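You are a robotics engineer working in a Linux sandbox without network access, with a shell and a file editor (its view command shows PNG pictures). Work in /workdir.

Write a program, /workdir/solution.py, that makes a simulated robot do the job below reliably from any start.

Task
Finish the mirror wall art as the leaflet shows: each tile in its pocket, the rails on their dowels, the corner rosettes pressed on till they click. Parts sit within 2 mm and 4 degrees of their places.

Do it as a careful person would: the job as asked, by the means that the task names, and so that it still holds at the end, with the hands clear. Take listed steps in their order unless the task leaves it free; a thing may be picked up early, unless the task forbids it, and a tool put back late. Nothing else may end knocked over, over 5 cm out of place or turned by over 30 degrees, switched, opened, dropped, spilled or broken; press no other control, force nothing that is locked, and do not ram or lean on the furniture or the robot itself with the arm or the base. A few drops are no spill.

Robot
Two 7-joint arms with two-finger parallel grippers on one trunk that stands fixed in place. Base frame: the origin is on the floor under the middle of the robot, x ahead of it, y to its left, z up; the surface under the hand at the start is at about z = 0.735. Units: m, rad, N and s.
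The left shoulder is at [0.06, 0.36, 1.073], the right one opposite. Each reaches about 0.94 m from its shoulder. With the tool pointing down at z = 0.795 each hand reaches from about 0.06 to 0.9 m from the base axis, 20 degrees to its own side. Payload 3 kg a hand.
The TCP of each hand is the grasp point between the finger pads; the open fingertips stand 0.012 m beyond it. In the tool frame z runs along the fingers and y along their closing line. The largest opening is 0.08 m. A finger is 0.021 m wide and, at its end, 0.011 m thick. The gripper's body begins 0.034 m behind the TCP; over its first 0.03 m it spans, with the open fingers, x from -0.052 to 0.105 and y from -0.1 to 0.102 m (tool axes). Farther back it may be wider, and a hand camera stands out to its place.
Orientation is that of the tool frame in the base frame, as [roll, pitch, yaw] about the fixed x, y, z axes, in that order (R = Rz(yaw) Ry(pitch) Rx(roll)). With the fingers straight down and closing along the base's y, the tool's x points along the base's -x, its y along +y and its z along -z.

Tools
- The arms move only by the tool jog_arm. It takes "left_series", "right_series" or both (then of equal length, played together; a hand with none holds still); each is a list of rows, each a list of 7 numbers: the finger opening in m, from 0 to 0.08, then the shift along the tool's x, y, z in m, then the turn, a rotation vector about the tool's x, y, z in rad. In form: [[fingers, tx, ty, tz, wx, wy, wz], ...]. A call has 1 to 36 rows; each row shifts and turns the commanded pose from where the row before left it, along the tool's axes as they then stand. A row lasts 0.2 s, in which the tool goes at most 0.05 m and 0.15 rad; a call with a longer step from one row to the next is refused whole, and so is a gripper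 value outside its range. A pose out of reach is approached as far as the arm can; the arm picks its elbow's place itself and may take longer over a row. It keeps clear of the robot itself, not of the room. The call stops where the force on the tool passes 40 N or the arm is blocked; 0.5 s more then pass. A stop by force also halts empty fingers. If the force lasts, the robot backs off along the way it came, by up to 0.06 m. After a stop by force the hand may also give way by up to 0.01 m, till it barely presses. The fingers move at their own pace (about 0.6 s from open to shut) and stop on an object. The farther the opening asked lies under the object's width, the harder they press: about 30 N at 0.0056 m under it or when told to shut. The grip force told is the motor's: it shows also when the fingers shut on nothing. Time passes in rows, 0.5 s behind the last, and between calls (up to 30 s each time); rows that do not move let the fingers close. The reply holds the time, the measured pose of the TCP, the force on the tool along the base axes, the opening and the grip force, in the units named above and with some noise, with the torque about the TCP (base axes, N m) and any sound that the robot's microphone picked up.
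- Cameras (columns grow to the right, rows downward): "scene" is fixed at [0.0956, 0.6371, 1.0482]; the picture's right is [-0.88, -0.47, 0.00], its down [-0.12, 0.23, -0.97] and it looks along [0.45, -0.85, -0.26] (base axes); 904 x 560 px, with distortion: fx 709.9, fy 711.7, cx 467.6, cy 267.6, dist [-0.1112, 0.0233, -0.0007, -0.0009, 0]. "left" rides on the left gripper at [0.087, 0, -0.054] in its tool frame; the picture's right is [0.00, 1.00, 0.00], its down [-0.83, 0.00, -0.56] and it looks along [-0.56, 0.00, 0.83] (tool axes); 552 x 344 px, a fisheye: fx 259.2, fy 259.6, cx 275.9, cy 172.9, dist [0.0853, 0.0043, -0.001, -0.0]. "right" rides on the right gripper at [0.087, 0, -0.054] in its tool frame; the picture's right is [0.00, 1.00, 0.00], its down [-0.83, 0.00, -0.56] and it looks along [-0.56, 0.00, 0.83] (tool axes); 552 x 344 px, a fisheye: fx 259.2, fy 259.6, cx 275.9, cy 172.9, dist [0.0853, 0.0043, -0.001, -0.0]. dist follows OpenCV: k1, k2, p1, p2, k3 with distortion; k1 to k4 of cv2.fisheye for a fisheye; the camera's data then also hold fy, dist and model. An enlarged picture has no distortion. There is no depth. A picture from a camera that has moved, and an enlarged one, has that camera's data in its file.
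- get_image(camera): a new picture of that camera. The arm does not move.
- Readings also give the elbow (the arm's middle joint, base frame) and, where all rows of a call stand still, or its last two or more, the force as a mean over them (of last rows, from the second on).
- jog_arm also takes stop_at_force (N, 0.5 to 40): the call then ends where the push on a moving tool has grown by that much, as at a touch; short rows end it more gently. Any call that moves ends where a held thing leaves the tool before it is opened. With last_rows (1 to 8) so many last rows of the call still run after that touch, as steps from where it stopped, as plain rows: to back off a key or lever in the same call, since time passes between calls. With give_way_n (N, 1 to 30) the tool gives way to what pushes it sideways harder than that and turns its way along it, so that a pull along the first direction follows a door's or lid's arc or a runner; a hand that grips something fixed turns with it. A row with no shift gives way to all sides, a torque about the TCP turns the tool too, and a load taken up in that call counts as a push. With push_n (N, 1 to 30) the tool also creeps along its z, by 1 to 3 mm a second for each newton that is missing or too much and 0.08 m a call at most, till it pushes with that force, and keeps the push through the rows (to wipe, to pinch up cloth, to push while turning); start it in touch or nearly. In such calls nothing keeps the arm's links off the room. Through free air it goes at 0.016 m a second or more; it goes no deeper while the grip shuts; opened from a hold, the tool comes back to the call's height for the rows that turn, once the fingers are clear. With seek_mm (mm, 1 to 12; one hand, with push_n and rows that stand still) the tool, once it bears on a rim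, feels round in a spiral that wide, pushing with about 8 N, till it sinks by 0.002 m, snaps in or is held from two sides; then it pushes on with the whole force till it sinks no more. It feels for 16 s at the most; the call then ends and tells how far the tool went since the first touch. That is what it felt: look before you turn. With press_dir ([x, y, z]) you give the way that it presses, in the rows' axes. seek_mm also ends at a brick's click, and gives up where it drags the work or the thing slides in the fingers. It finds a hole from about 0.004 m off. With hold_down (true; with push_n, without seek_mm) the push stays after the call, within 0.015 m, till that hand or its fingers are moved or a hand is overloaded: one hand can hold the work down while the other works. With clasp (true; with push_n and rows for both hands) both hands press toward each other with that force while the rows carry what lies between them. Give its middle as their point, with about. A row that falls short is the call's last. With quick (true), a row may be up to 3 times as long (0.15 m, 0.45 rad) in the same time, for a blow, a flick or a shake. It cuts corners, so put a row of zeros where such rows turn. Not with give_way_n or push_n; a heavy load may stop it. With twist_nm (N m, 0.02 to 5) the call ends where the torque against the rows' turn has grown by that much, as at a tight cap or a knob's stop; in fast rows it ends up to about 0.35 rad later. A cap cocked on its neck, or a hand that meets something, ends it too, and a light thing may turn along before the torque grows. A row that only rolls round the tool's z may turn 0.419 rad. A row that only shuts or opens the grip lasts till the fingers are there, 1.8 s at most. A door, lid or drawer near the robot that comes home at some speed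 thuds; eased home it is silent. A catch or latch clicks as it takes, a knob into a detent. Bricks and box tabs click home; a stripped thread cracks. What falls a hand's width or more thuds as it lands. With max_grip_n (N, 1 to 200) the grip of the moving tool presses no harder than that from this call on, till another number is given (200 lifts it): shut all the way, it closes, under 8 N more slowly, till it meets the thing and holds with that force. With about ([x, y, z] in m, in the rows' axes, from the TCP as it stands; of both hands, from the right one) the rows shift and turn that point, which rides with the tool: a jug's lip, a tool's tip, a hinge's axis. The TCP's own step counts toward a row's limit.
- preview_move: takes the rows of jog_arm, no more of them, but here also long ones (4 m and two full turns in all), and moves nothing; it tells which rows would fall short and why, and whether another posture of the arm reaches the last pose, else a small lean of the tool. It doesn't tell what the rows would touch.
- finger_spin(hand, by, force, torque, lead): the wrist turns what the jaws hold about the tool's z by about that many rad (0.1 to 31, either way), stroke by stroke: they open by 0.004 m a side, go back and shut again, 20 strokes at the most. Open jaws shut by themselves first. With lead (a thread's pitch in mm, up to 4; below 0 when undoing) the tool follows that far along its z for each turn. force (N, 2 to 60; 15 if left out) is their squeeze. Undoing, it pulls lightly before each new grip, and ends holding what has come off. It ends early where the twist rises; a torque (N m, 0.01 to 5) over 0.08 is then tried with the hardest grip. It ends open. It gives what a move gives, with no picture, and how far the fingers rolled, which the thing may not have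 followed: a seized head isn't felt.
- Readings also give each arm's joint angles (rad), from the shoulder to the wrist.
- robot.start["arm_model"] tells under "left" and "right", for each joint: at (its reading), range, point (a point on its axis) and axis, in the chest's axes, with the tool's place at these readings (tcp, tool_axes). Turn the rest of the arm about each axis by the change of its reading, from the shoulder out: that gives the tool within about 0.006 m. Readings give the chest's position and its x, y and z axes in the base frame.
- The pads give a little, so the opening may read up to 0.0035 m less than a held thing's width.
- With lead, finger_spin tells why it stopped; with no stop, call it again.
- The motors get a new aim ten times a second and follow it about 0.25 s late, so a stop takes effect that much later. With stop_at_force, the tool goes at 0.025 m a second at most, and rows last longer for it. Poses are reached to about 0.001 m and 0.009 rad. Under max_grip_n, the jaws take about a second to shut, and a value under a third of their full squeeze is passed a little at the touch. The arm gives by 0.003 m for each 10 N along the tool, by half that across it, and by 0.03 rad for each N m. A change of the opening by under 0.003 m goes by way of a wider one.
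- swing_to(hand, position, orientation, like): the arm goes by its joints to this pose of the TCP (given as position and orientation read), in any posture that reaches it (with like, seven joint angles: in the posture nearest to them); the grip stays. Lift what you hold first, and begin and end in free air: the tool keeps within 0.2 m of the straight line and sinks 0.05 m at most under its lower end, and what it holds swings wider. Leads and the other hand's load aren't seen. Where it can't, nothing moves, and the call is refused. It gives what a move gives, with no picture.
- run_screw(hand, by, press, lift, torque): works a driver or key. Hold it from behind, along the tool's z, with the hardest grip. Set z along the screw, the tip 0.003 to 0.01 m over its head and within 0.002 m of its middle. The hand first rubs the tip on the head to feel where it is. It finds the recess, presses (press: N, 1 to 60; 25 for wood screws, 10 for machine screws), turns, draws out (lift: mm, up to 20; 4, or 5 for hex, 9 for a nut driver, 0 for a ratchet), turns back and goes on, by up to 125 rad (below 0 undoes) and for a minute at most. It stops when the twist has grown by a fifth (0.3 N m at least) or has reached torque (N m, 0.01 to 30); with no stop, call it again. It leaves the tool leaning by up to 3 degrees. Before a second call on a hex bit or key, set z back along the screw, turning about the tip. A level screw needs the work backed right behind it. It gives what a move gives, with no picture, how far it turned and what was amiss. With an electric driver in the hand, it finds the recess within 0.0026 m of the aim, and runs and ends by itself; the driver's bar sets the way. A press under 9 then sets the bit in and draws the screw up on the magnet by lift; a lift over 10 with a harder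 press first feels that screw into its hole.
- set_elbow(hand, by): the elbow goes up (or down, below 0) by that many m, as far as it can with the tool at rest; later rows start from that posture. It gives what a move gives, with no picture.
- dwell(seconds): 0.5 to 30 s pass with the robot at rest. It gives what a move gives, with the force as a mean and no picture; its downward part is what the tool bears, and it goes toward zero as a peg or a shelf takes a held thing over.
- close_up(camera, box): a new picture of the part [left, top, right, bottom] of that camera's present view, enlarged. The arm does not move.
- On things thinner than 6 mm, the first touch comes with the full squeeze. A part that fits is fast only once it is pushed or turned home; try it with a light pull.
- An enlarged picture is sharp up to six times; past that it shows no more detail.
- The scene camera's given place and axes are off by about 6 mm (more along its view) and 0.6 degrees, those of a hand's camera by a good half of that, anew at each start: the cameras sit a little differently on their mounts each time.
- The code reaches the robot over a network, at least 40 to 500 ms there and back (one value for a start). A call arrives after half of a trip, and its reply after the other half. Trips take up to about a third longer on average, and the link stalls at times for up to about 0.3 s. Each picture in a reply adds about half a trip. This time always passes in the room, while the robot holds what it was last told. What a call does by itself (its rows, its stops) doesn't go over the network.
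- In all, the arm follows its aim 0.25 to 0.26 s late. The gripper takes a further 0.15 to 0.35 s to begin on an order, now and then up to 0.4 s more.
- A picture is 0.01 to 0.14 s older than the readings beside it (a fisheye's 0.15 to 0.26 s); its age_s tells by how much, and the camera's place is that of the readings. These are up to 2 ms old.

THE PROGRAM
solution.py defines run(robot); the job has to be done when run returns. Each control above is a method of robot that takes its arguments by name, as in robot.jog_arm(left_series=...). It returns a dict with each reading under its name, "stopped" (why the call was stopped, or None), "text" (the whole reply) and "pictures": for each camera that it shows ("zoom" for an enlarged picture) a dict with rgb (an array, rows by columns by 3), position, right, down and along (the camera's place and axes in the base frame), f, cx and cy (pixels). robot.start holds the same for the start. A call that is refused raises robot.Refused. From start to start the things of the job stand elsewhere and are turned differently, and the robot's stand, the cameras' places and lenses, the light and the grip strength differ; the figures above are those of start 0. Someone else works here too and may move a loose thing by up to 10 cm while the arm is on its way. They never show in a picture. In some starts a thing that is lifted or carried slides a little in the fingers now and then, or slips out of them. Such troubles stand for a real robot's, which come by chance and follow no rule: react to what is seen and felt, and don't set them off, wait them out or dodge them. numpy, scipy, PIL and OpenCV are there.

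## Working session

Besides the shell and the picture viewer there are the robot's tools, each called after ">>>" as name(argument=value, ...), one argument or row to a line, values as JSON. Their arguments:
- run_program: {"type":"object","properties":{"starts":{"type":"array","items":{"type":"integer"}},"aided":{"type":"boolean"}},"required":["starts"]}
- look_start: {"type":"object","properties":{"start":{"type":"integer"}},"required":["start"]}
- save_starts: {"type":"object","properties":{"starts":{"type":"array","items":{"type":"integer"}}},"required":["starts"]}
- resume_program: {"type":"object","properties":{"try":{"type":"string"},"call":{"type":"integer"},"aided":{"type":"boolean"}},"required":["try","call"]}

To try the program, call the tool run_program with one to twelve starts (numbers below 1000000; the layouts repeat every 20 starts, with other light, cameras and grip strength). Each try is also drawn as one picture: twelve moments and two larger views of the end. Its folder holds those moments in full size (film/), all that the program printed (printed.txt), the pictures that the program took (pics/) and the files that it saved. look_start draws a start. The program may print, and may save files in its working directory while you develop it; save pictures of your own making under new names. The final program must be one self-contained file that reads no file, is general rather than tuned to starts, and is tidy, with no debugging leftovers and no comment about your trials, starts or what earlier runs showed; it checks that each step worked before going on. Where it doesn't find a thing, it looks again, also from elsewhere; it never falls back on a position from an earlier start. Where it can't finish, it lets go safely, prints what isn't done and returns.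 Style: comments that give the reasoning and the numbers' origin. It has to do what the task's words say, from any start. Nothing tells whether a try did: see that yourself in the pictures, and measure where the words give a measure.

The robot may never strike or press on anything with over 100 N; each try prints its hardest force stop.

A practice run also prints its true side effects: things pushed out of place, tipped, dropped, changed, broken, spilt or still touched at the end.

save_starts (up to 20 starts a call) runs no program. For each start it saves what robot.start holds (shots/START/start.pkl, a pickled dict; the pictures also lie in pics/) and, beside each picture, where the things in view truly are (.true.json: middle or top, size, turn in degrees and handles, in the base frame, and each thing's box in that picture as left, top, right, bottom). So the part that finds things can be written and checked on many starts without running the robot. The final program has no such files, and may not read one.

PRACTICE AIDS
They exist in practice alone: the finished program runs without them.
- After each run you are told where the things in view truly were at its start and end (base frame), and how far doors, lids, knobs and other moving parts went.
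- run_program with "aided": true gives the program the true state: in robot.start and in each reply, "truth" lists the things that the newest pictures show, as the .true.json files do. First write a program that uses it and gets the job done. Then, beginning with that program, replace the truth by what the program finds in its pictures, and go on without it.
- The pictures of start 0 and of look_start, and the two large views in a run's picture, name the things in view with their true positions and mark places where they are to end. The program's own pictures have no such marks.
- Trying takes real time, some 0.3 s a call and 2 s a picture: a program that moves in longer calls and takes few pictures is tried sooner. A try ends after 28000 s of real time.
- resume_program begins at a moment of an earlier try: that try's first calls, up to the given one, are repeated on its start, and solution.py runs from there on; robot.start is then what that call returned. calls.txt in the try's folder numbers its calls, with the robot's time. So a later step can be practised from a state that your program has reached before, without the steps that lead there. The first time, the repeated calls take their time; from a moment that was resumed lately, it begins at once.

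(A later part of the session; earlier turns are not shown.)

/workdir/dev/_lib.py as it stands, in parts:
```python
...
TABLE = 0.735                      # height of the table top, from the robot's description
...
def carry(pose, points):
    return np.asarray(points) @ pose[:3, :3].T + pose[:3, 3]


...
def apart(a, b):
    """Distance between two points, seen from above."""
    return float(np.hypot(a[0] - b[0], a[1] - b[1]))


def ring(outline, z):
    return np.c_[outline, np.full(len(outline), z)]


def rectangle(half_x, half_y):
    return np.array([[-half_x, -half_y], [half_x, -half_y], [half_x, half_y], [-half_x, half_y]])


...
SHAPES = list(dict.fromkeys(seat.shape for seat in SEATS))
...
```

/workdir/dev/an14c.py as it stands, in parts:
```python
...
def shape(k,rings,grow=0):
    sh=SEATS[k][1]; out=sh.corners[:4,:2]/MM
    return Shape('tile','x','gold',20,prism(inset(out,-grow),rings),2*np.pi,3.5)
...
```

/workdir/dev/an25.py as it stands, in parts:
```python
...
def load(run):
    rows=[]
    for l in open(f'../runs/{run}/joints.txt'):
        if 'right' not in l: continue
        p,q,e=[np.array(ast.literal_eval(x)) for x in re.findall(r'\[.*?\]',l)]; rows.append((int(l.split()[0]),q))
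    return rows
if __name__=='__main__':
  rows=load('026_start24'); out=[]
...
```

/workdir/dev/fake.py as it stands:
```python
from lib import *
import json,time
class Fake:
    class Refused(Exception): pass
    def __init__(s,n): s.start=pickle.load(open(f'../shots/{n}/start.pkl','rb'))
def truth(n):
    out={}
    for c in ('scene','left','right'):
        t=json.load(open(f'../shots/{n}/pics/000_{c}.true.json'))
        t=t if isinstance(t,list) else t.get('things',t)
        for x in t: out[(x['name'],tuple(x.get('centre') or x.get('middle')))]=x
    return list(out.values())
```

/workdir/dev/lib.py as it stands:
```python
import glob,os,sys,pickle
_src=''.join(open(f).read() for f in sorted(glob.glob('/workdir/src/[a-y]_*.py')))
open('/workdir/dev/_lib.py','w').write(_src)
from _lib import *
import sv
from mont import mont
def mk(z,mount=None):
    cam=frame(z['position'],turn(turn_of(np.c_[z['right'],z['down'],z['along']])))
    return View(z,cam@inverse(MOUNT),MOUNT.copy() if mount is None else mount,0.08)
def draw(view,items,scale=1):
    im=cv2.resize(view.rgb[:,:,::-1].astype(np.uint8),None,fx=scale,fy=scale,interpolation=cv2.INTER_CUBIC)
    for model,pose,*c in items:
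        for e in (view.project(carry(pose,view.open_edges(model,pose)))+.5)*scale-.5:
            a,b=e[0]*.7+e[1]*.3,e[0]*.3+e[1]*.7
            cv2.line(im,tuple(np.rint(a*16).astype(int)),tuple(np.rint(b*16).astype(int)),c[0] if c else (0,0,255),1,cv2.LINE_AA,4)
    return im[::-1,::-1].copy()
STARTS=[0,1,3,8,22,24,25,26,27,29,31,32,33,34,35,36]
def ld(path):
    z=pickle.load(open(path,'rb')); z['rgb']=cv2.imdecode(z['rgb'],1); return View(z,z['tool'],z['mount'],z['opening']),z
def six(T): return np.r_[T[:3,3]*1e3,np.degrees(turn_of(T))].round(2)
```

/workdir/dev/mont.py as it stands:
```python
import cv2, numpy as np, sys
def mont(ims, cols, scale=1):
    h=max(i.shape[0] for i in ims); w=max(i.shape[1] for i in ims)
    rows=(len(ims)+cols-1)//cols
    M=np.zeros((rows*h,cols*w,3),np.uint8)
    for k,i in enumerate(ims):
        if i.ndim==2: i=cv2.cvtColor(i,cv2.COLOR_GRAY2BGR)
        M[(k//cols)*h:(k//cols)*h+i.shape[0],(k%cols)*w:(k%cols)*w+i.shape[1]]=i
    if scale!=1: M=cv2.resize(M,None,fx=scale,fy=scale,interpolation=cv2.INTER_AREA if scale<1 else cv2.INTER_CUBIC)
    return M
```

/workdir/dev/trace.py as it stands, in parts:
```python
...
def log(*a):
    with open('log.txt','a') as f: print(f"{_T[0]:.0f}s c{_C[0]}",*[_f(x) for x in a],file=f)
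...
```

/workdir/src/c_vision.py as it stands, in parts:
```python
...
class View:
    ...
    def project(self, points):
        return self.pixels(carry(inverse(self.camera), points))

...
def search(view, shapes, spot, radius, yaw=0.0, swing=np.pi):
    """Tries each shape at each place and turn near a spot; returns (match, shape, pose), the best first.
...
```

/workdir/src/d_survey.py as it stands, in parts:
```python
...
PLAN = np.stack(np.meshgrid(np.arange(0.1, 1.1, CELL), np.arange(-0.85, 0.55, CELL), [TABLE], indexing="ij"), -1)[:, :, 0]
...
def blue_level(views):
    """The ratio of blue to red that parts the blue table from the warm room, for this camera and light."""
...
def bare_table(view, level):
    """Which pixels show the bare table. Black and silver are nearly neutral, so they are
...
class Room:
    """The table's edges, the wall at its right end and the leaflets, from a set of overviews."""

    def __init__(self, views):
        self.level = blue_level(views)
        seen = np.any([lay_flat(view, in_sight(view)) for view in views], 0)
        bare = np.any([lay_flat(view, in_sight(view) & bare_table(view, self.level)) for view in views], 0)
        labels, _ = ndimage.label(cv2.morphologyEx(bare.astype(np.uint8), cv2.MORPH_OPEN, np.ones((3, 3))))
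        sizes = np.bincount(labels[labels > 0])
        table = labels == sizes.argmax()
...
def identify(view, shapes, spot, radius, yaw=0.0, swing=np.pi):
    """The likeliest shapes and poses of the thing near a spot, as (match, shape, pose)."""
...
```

```bash
cd /workdir
cd dev; cat > st2.py <<'E'
from lib import *
import lib,glob
def rundir(n): return sorted(glob.glob(f'/workdir/runs/02[789]_start{n}'))[-1]
def state(n): return pickle.load(open(rundir(n)+'/state.pkl','rb'))
def plan(z,scale=480,title=''):
    im=np.full((int(.95*scale),int(1.3*scale),3),255,np.uint8)
    def px(p): p=np.atleast_2d(p); return np.rint(np.c_[(0.55-p[:,1])*scale,(1.05-p[:,0])*scale]).astype(np.int32)
    un=lambda a:np.unpackbits(a)[:PLAN.shape[0]*PLAN.shape[1]].reshape(PLAN.shape[:2])>0
    for m,c in ((z['room']['bare'],(235,235,235)),(z['room']['inland'],(255,230,200))):
        q=px(PLAN[un(m)]).clip(0,[im.shape[1]-1,im.shape[0]-1]); im[q[:,1],q[:,0]]=c
    for l in z['leaflets']: cv2.polylines(im,[cv2.convexHull(px(l))],True,(0,0,255),1)
    cv2.polylines(im,[px(carry(z['panel'],ring(rectangle(.149,.109),0)))],True,(0,0,0),1)
    cv2.line(im,*map(tuple,px([[0,z['room']['end']],[1.1,z['room']['end']]])),(0,0,0),2)
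    cv2.line(im,*map(tuple,px([[z['room']['front'],-1],[z['room']['front'],1]])),(0,0,0),1)
    for g,c,settled,looks,m,name,pose in z['things']:
        cv2.polylines(im,[cv2.convexHull(px(c))],True,(0,140,0) if settled and name else (200,0,200),1)
    cv2.putText(im,title,(5,20),0,.7,(0,0,0),2)
    return im
if __name__=='__main__':
    ns=[int(a) for a in sys.argv[1:]]
    ims=[plan(state(n),title=str(n)) for n in ns]
    cv2.imwrite('o.png',np.vstack([np.hstack(ims[k:k+3]) for k in range(0,len(ims),3)]))
E
python3 st2.py 6 14 16 17 4 9; grep -h "TROUBLE\|RAISE\|follow\|STOP" ../runs/02[789]*/log.txt | cut -c1-150; for n in 6 14 16 17; do echo $n; grep inspect ../runs/02?_start$n/log.txt | grep -v "0\.[789][0-9] \[.*True\|1\.0. \[" | cut -d' ' -f4- | cut -c1-120; done
```

```text
192s c68    follow leeway 0.038 err 0.517 [1.7, 0.9, -0.7, 1.3, 0.6, 1.1, -0.3]
199s c70    follow leeway 0.025 err 0.217 [1.7, 0.3, -2.2, 2.5, 0.4, 0.9, 0.4]
180s c79 TROUBLE there is no place to look from
195s c71 TROUBLE there is no place to look from
137s c53 TROUBLE there is no place to look from
190s c66    follow leeway 0.067 err 0.224 [0.9, 0.8, 0.3, 1.3, -0.3, 1.0, 0.1]
195s c68    follow leeway 0.068 err 0.236 [1.0, 0.7, 0.1, 1.5, -0.1, 0.7, 0.0]
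6
inspect v29 <silver tile 53 x 30 0.54 [0.42, 0.36]> False [408.3, 356.0, 735.0, 81.6] [[0.42, 'black tile 61 x 30']]
inspect v30 <None 0.54 [0.42, 0.36]> True [408.3, 356.0, 735.0, 81.6] []
inspect v31 <black tile 40 x 20 0.45 [0.697, -0.392]> False [693.0, -389.5, 735.0, -177.8] [[0.41, 'black tile 55 x 24']
inspect v32 <None 0.45 [0.697, -0.392]> True [693.0, -389.5, 735.0, -177.8] []
inspect v33 <silver tile 50 x 30 0.50 [0.459, 0.437]> False [454.8, 449.8, 735.0, 96.7] [[0.39, 'black tile 40 x 20']]
inspect v34 <None 0.50 [0.459, 0.437]> True [454.8, 449.8, 735.0, 96.7] []
14
inspect v16 <black tile 55 x 24 0.62 [0.353, 0.196]> True [352.9, 195.6, 735.2, 0.7] [[0.51, 'silver tile 45 x 24']]
16
inspect v12 <black tile 55 x 24 0.69 [0.37, 0.108]> True [370.3, 108.5, 734.9, -99.1] [[0.54, 'silver tile 45 x 24']]
inspect v18 <silver tile 57 x 20 0.43 [0.521, 0.257]> False [530.3, 243.2, 735.0, 50.6] [[0.41, 'black tile 61 x 30']]
inspect v19 <None 0.43 [0.521, 0.257]> True [530.3, 243.2, 735.0, 50.6] []
inspect v23 <rosette 0.45 [0.41, 0.265]> False [407.4, 260.3, 735.0, 0.0] [[0.4, 'silver tile 45 x 24']]
inspect v24 <None 0.45 [0.41, 0.265]> True [407.4, 260.3, 735.0, 0.0] []
inspect v32 <silver tile 57 x 20 0.49 [0.408, 0.337]> False [400.2, 340.1, 735.0, 176.3] [[0.37, 'black tile 40 x 20']]
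inspect v33 <None 0.49 [0.408, 0.337]> True [400.2, 340.1, 735.0, 176.3] []
inspect v34 <silver tile 57 x 20 0.43 [0.549, 0.337]> False [546.6, 339.6, 735.0, 174.4] [[0.35, 'black tile 40 x 20']]
inspect v35 <None 0.43 [0.549, 0.337]> True [546.6, 339.6, 735.0, 174.4] []
inspect v36 <silver tile 57 x 20 0.49 [0.403, 0.39]> False [401.1, 393.3, 735.0, 172.8] [[0.45, 'black tile 40 x 20']]
inspect v37 <None 0.49 [0.403, 0.39]> True [401.1, 393.3, 735.0, 172.8] []
inspect v39 <silver tile 57 x 20 0.45 [0.556, 0.388]> False [554.8, 390.3, 735.0, 178.4] [[0.44, 'black tile 40 x 20']]
inspect v40 <None 0.45 [0.556, 0.388]> True [554.8, 390.3, 735.0, 178.4] []
17
inspect v29 <black tile 40 x 20 0.45 [0.359, 0.385]> False [360.8, 388.9, 735.0, 0.4] [[0.43, 'black tile 55 x 24']]
inspect v30 <None 0.45 [0.359, 0.385]> True [360.8, 388.9, 735.0, 0.4] []
inspect v31 <silver tile 50 x 30 0.53 [0.513, 0.442]> False [507.4, 453.2, 735.0, 90.1] [[0.43, 'silver tile 45 x 24']]
inspect v32 <None 0.53 [0.513, 0.442]> True [507.4, 453.2, 735.0, 90.1] []
```

View /workdir/dev/o.png

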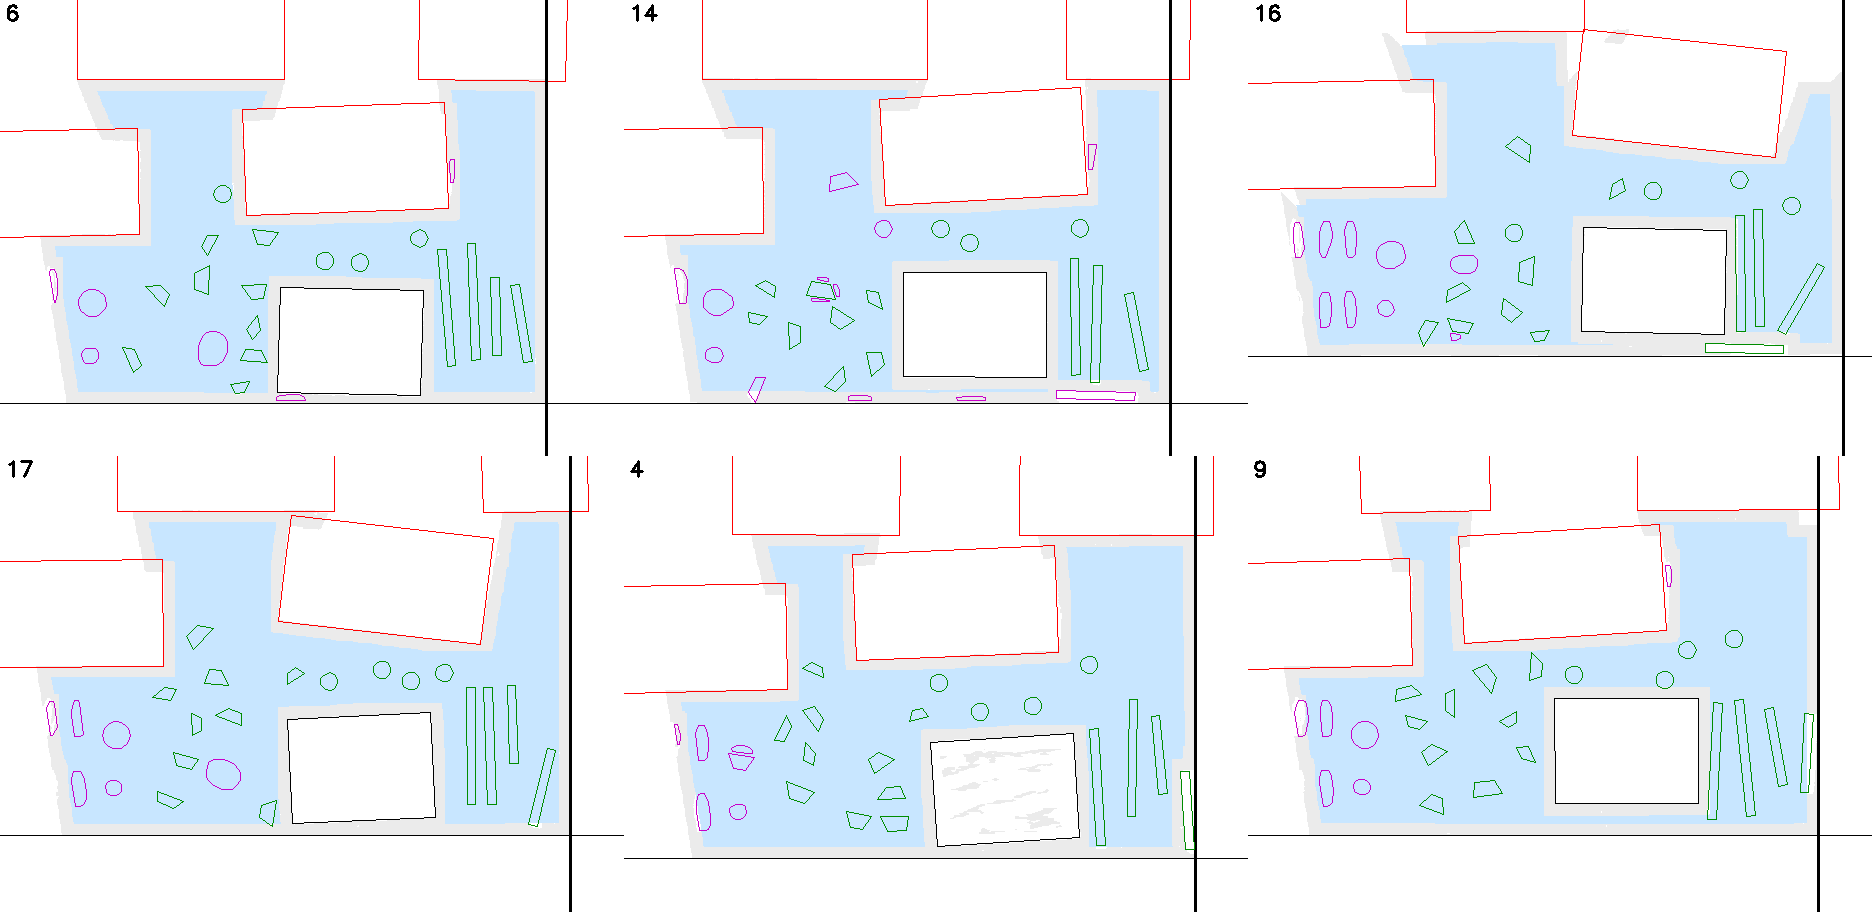

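```bash
cd /workdir/dev; cat > an28.py <<'E'
from st2 import *
ims=[]
for n,spot in ((6,(0.319,0.109)),(17,(0.387,0.087)),(16,(0.498,0.102)),(14,(0.351,0.196))):
    z=state(n); row=[]
    vs=[ld(rundir(n)+f'/v{k}.pkl')[0] for k in range(1,7)]; lv=blue_level(vs)
    for k in (2,3):
        v=vs[k]; c=v.project(np.array([*spot,TABLE])).astype(int); m=bare_table(v,lv)
        for im in (v.rgb[:,:,::-1].astype(np.uint8),np.dstack([m]*3).astype(np.uint8)*255):
            im=cv2.copyMakeBorder(im,80,80,80,80,0)[c[1]:c[1]+160,c[0]:c[0]+160]; row.append(cv2.resize(im,(240,240))[::-1,::-1])
    ims.append(np.hstack(row))
    for g,c,settled,looks,m,name,pose in z['things']:
        if apart(c.mean(0),spot)<0.04: print(n,c.mean(0).round(3),[(round(a,2),b) for a,b,_ in g[:3]])
cv2.imwrite('o.png',np.vstack([np.hstack(ims[:2]),np.hstack(ims[2:])]))
E
python3 an28.py
```

```text
6 [0.325 0.105 0.755] [(np.float64(0.41), 'black tile 61 x 30'), (np.float64(0.37), 'silver tile 50 x 30'), (np.float64(0.36), 'gold tile 60 x 30')]Traceback (most recent call last):
  File "/workdir/dev/an28.py", line 9, in <module>
    im=cv2.copyMakeBorder(im,80,80,80,80,0)[c[1]:c[1]+160,c[0]:c[0]+160]; row.append(cv2.resize(im,(240,240))[::-1,::-1])
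                                                                                     ~~~~~~~~~~^^^^^^^^^^^^^^
cv2.error: OpenCV(4.12.0) /io/opencv/modules/imgproc/src/resize.cpp:4208: error: (-215:Assertion failed) !ssize.empty() in function 'resize'
```

View /workdir/dev/o.png

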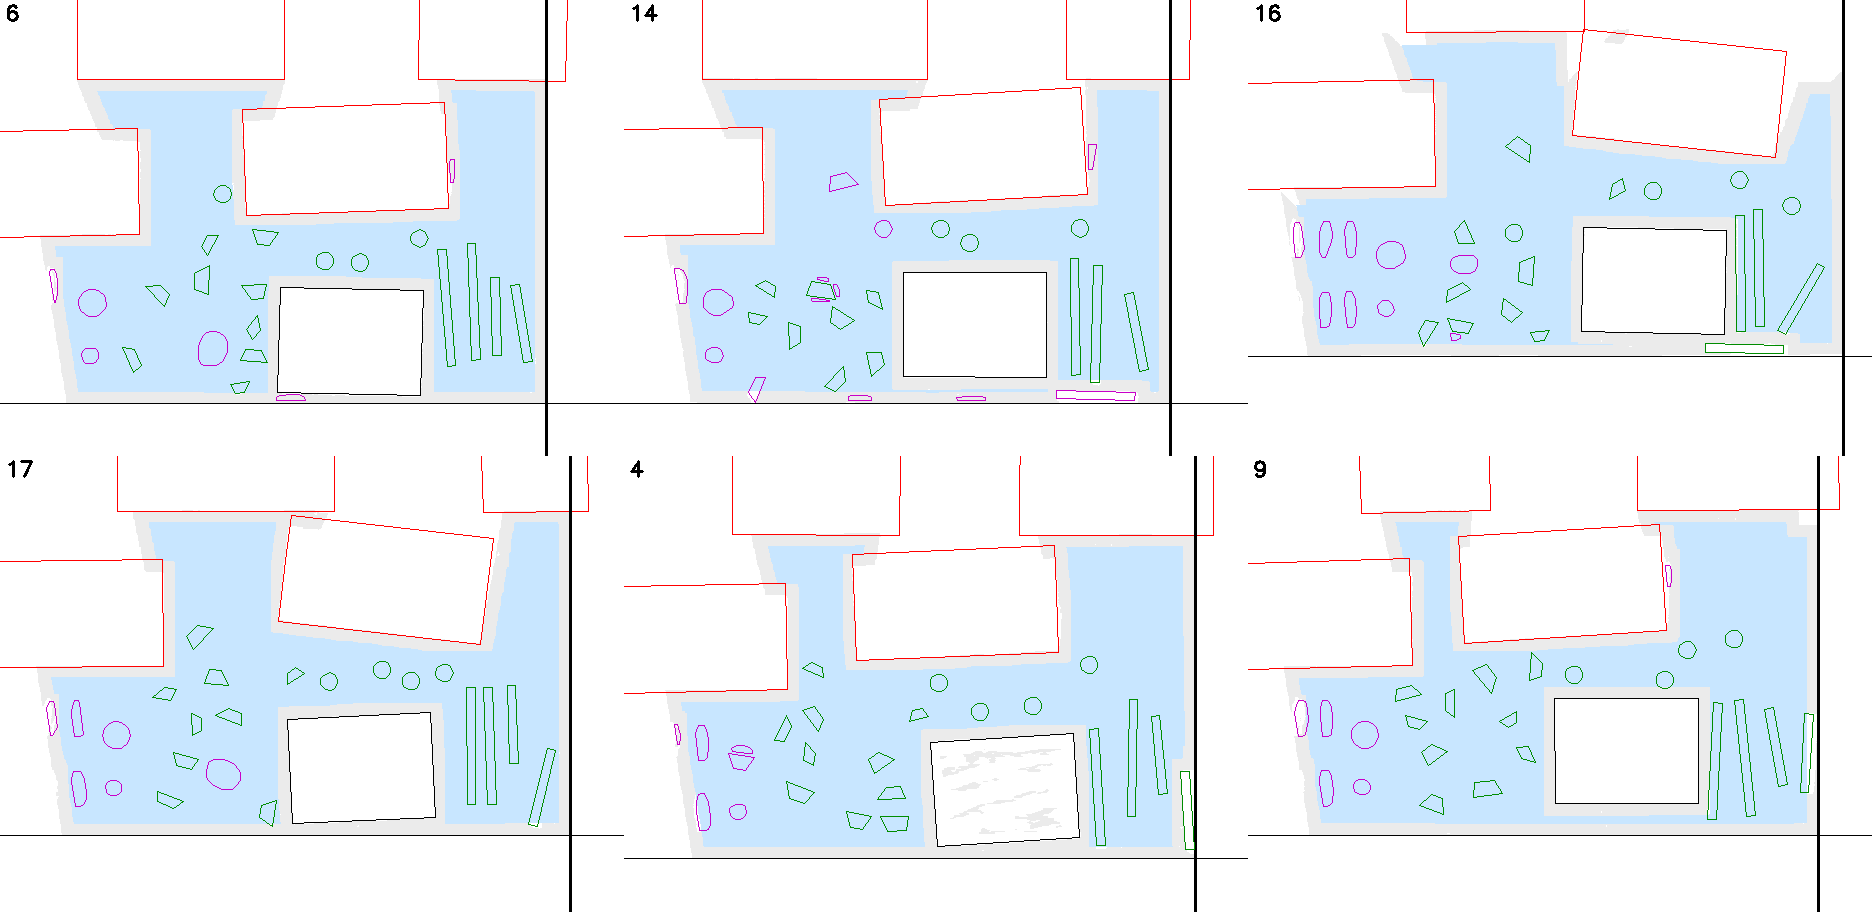

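```bash
cd /workdir/dev; sed -i 's/c=v.project(np.array(\[\*spot,TABLE\])).astype(int)/c=v.project(np.array([*spot,TABLE])).astype(int).clip(0,np.array(v.rgb.shape[1::-1])-1)/; s/(240,240)/(170,170)/' an28.py; python3 an28.py
```

```text
6 [0.325 0.105 0.755] [(np.float64(0.41), 'black tile 61 x 30'), (np.float64(0.37), 'silver tile 50 x 30'), (np.float64(0.36), 'gold tile 60 x 30')]
17 [0.39  0.085 0.755] [(np.float64(0.39), 'black tile 61 x 30'), (np.float64(0.35), 'silver tile 53 x 30'), (np.float64(0.32), 'silver tile 50 x 30')]
16 [0.499 0.1   0.755] [(np.float64(0.36), 'black tile 40 x 20'), (np.float64(0.25), 'gold tile 58 x 24'), (np.float64(0.22), 'silver tile 57 x 20')]
14 [0.353 0.196 0.742] [(np.float32(0.62), 'black tile 55 x 24'), (np.float32(0.51), 'silver tile 45 x 24'), (np.float32(0.41), 'silver tile 57 x 20')]
```

View /workdir/dev/o.png

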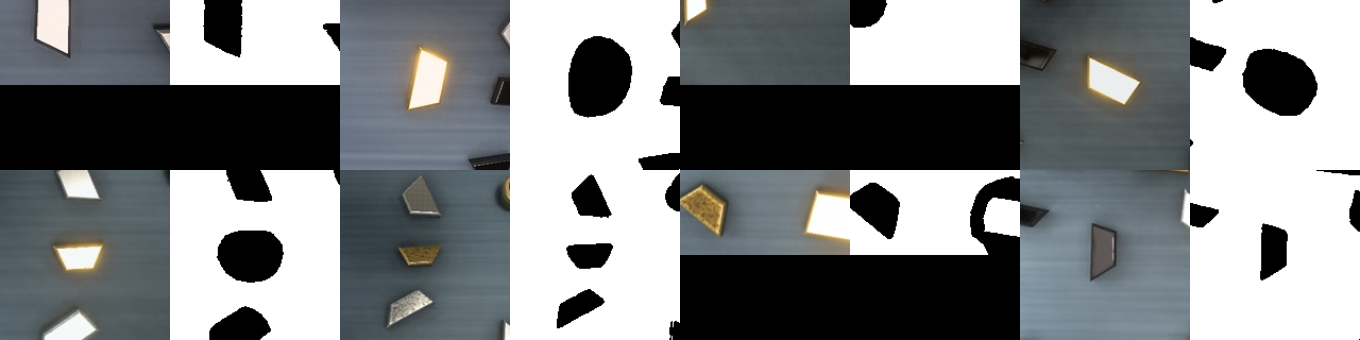

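```bash
cd /workdir/dev; cat > an29.py <<'E'
from st2 import *
from fake import truth
import re,ast
out=[]
for n in range(20):
    z=state(n); tr=truth(n); seen=[]
    for l in open(rundir(n)+'/log.txt'):
        m=re.search(r'inspect v(\d+) <(.*) (\d\.\d\d) (\[.*?\])> (\w+)',l)
        if not m: continue
        spot=np.array(ast.literal_eval(m[4])); t=min(tr,key=lambda t:apart(t['centre'],spot))
        real=apart(t['centre'],spot)<0.012 or (m[2]=='rosette' and m[5]=='True')
        out.append((n,int(m[1]),spot,real,m[2],t))
pickle.dump(out,open('insp.pkl','wb'))
E
python3 an29.py; cat > an30.py <<'E'
from st2 import *
from multiprocessing import Pool
I=pickle.load(open('insp.pkl','rb'))
def f(i):
    n,k,spot,real,name,t=i
    if 'rail' in name: return None
    v,_=ld(rundir(n)+f'/v{k}.pkl')
    g=identify(v,[s for s in SHAPES if s.kind!='rail'],np.array([*spot,TABLE]),0.014)
    return n,k,real,round(float(g[0][0]),2),g[0][1].name,round(float(g[0][0]-g[1][0]),2),name,g[0][2]
if __name__=='__main__':
    R=[r for r in Pool(2).map(f,I) if r]; pickle.dump(R,open('x.pkl','wb'))
    T=sorted([r for r in R if r[2]],key=lambda r:r[3]); F=sorted([r for r in R if not r[2]],key=lambda r:-r[3])
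    print(len(T),len(F)); print([r[:2]+r[3:6] for r in T[:14]]); print([r[:2]+r[3:5] for r in F[:12]])
    print([r[:2]+r[3:7] for r in sorted(T,key=lambda r:r[5])[:6]])
E
time python3 an30.py
```

```text
274 134
[(9, 20, 0.58, 'black tile 55 x 24', 0.16), (8, 23, 0.62, 'black tile 40 x 20', 0.29), (13, 19, 0.62, 'black tile 61 x 30', 0.08), (14, 16, 0.62, 'black tile 55 x 24', 0.12), (13, 22, 0.63, 'gold tile 58 x 24', 0.16), (1, 16, 0.64, 'black tile 61 x 30', 0.21), (10, 28, 0.64, 'black tile 61 x 30', 0.13), (1, 18, 0.65, 'black tile 55 x 24', 0.21), (3, 13, 0.65, 'silver tile 53 x 30', 0.22), (8, 12, 0.65, 'black tile 55 x 24', 0.2), (10, 14, 0.65, 'black tile 40 x 20', 0.24), (13, 24, 0.65, 'silver tile 53 x 30', 0.22), (0, 24, 0.66, 'black tile 61 x 30', 0.15), (2, 12, 0.66, 'black tile 55 x 24', 0.22)]
[(4, 30, 0.48, 'silver tile 57 x 20'), (4, 31, 0.45, 'black tile 40 x 20'), (16, 18, 0.45, 'silver tile 45 x 24'), (4, 36, 0.44, 'black tile 40 x 20'), (4, 32, 0.43, 'silver tile 57 x 20'), (6, 30, 0.43, 'silver tile 50 x 30'), (6, 29, 0.42, 'silver tile 53 x 30'), (10, 22, 0.42, 'silver tile 45 x 24'), (16, 19, 0.42, 'silver tile 45 x 24'), (16, 39, 0.42, 'silver tile 45 x 24'), (4, 29, 0.41, 'silver tile 45 x 24'), (15, 32, 0.41, 'black tile 40 x 20')]
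[(19, 18, 0.74, 'silver tile 57 x 20', 0.07, 'silver tile 57 x 20'), (13, 19, 0.62, 'black tile 61 x 30', 0.08, 'black tile 61 x 30'), (18, 19, 0.67, 'black tile 55 x 24', 0.09, 'black tile 55 x 24'), (2, 30, 0.77, 'silver tile 57 x 20', 0.09, 'silver tile 57 x 20'), (6, 23, 0.72, 'black tile 55 x 24', 0.1, 'black tile 55 x 24'), (12, 27, 0.77, 'gold tile 58 x 24', 0.11, 'gold tile 58 x 24')]
real	2m59.629s
user	5m31.672s
sys	0m12.995s
```

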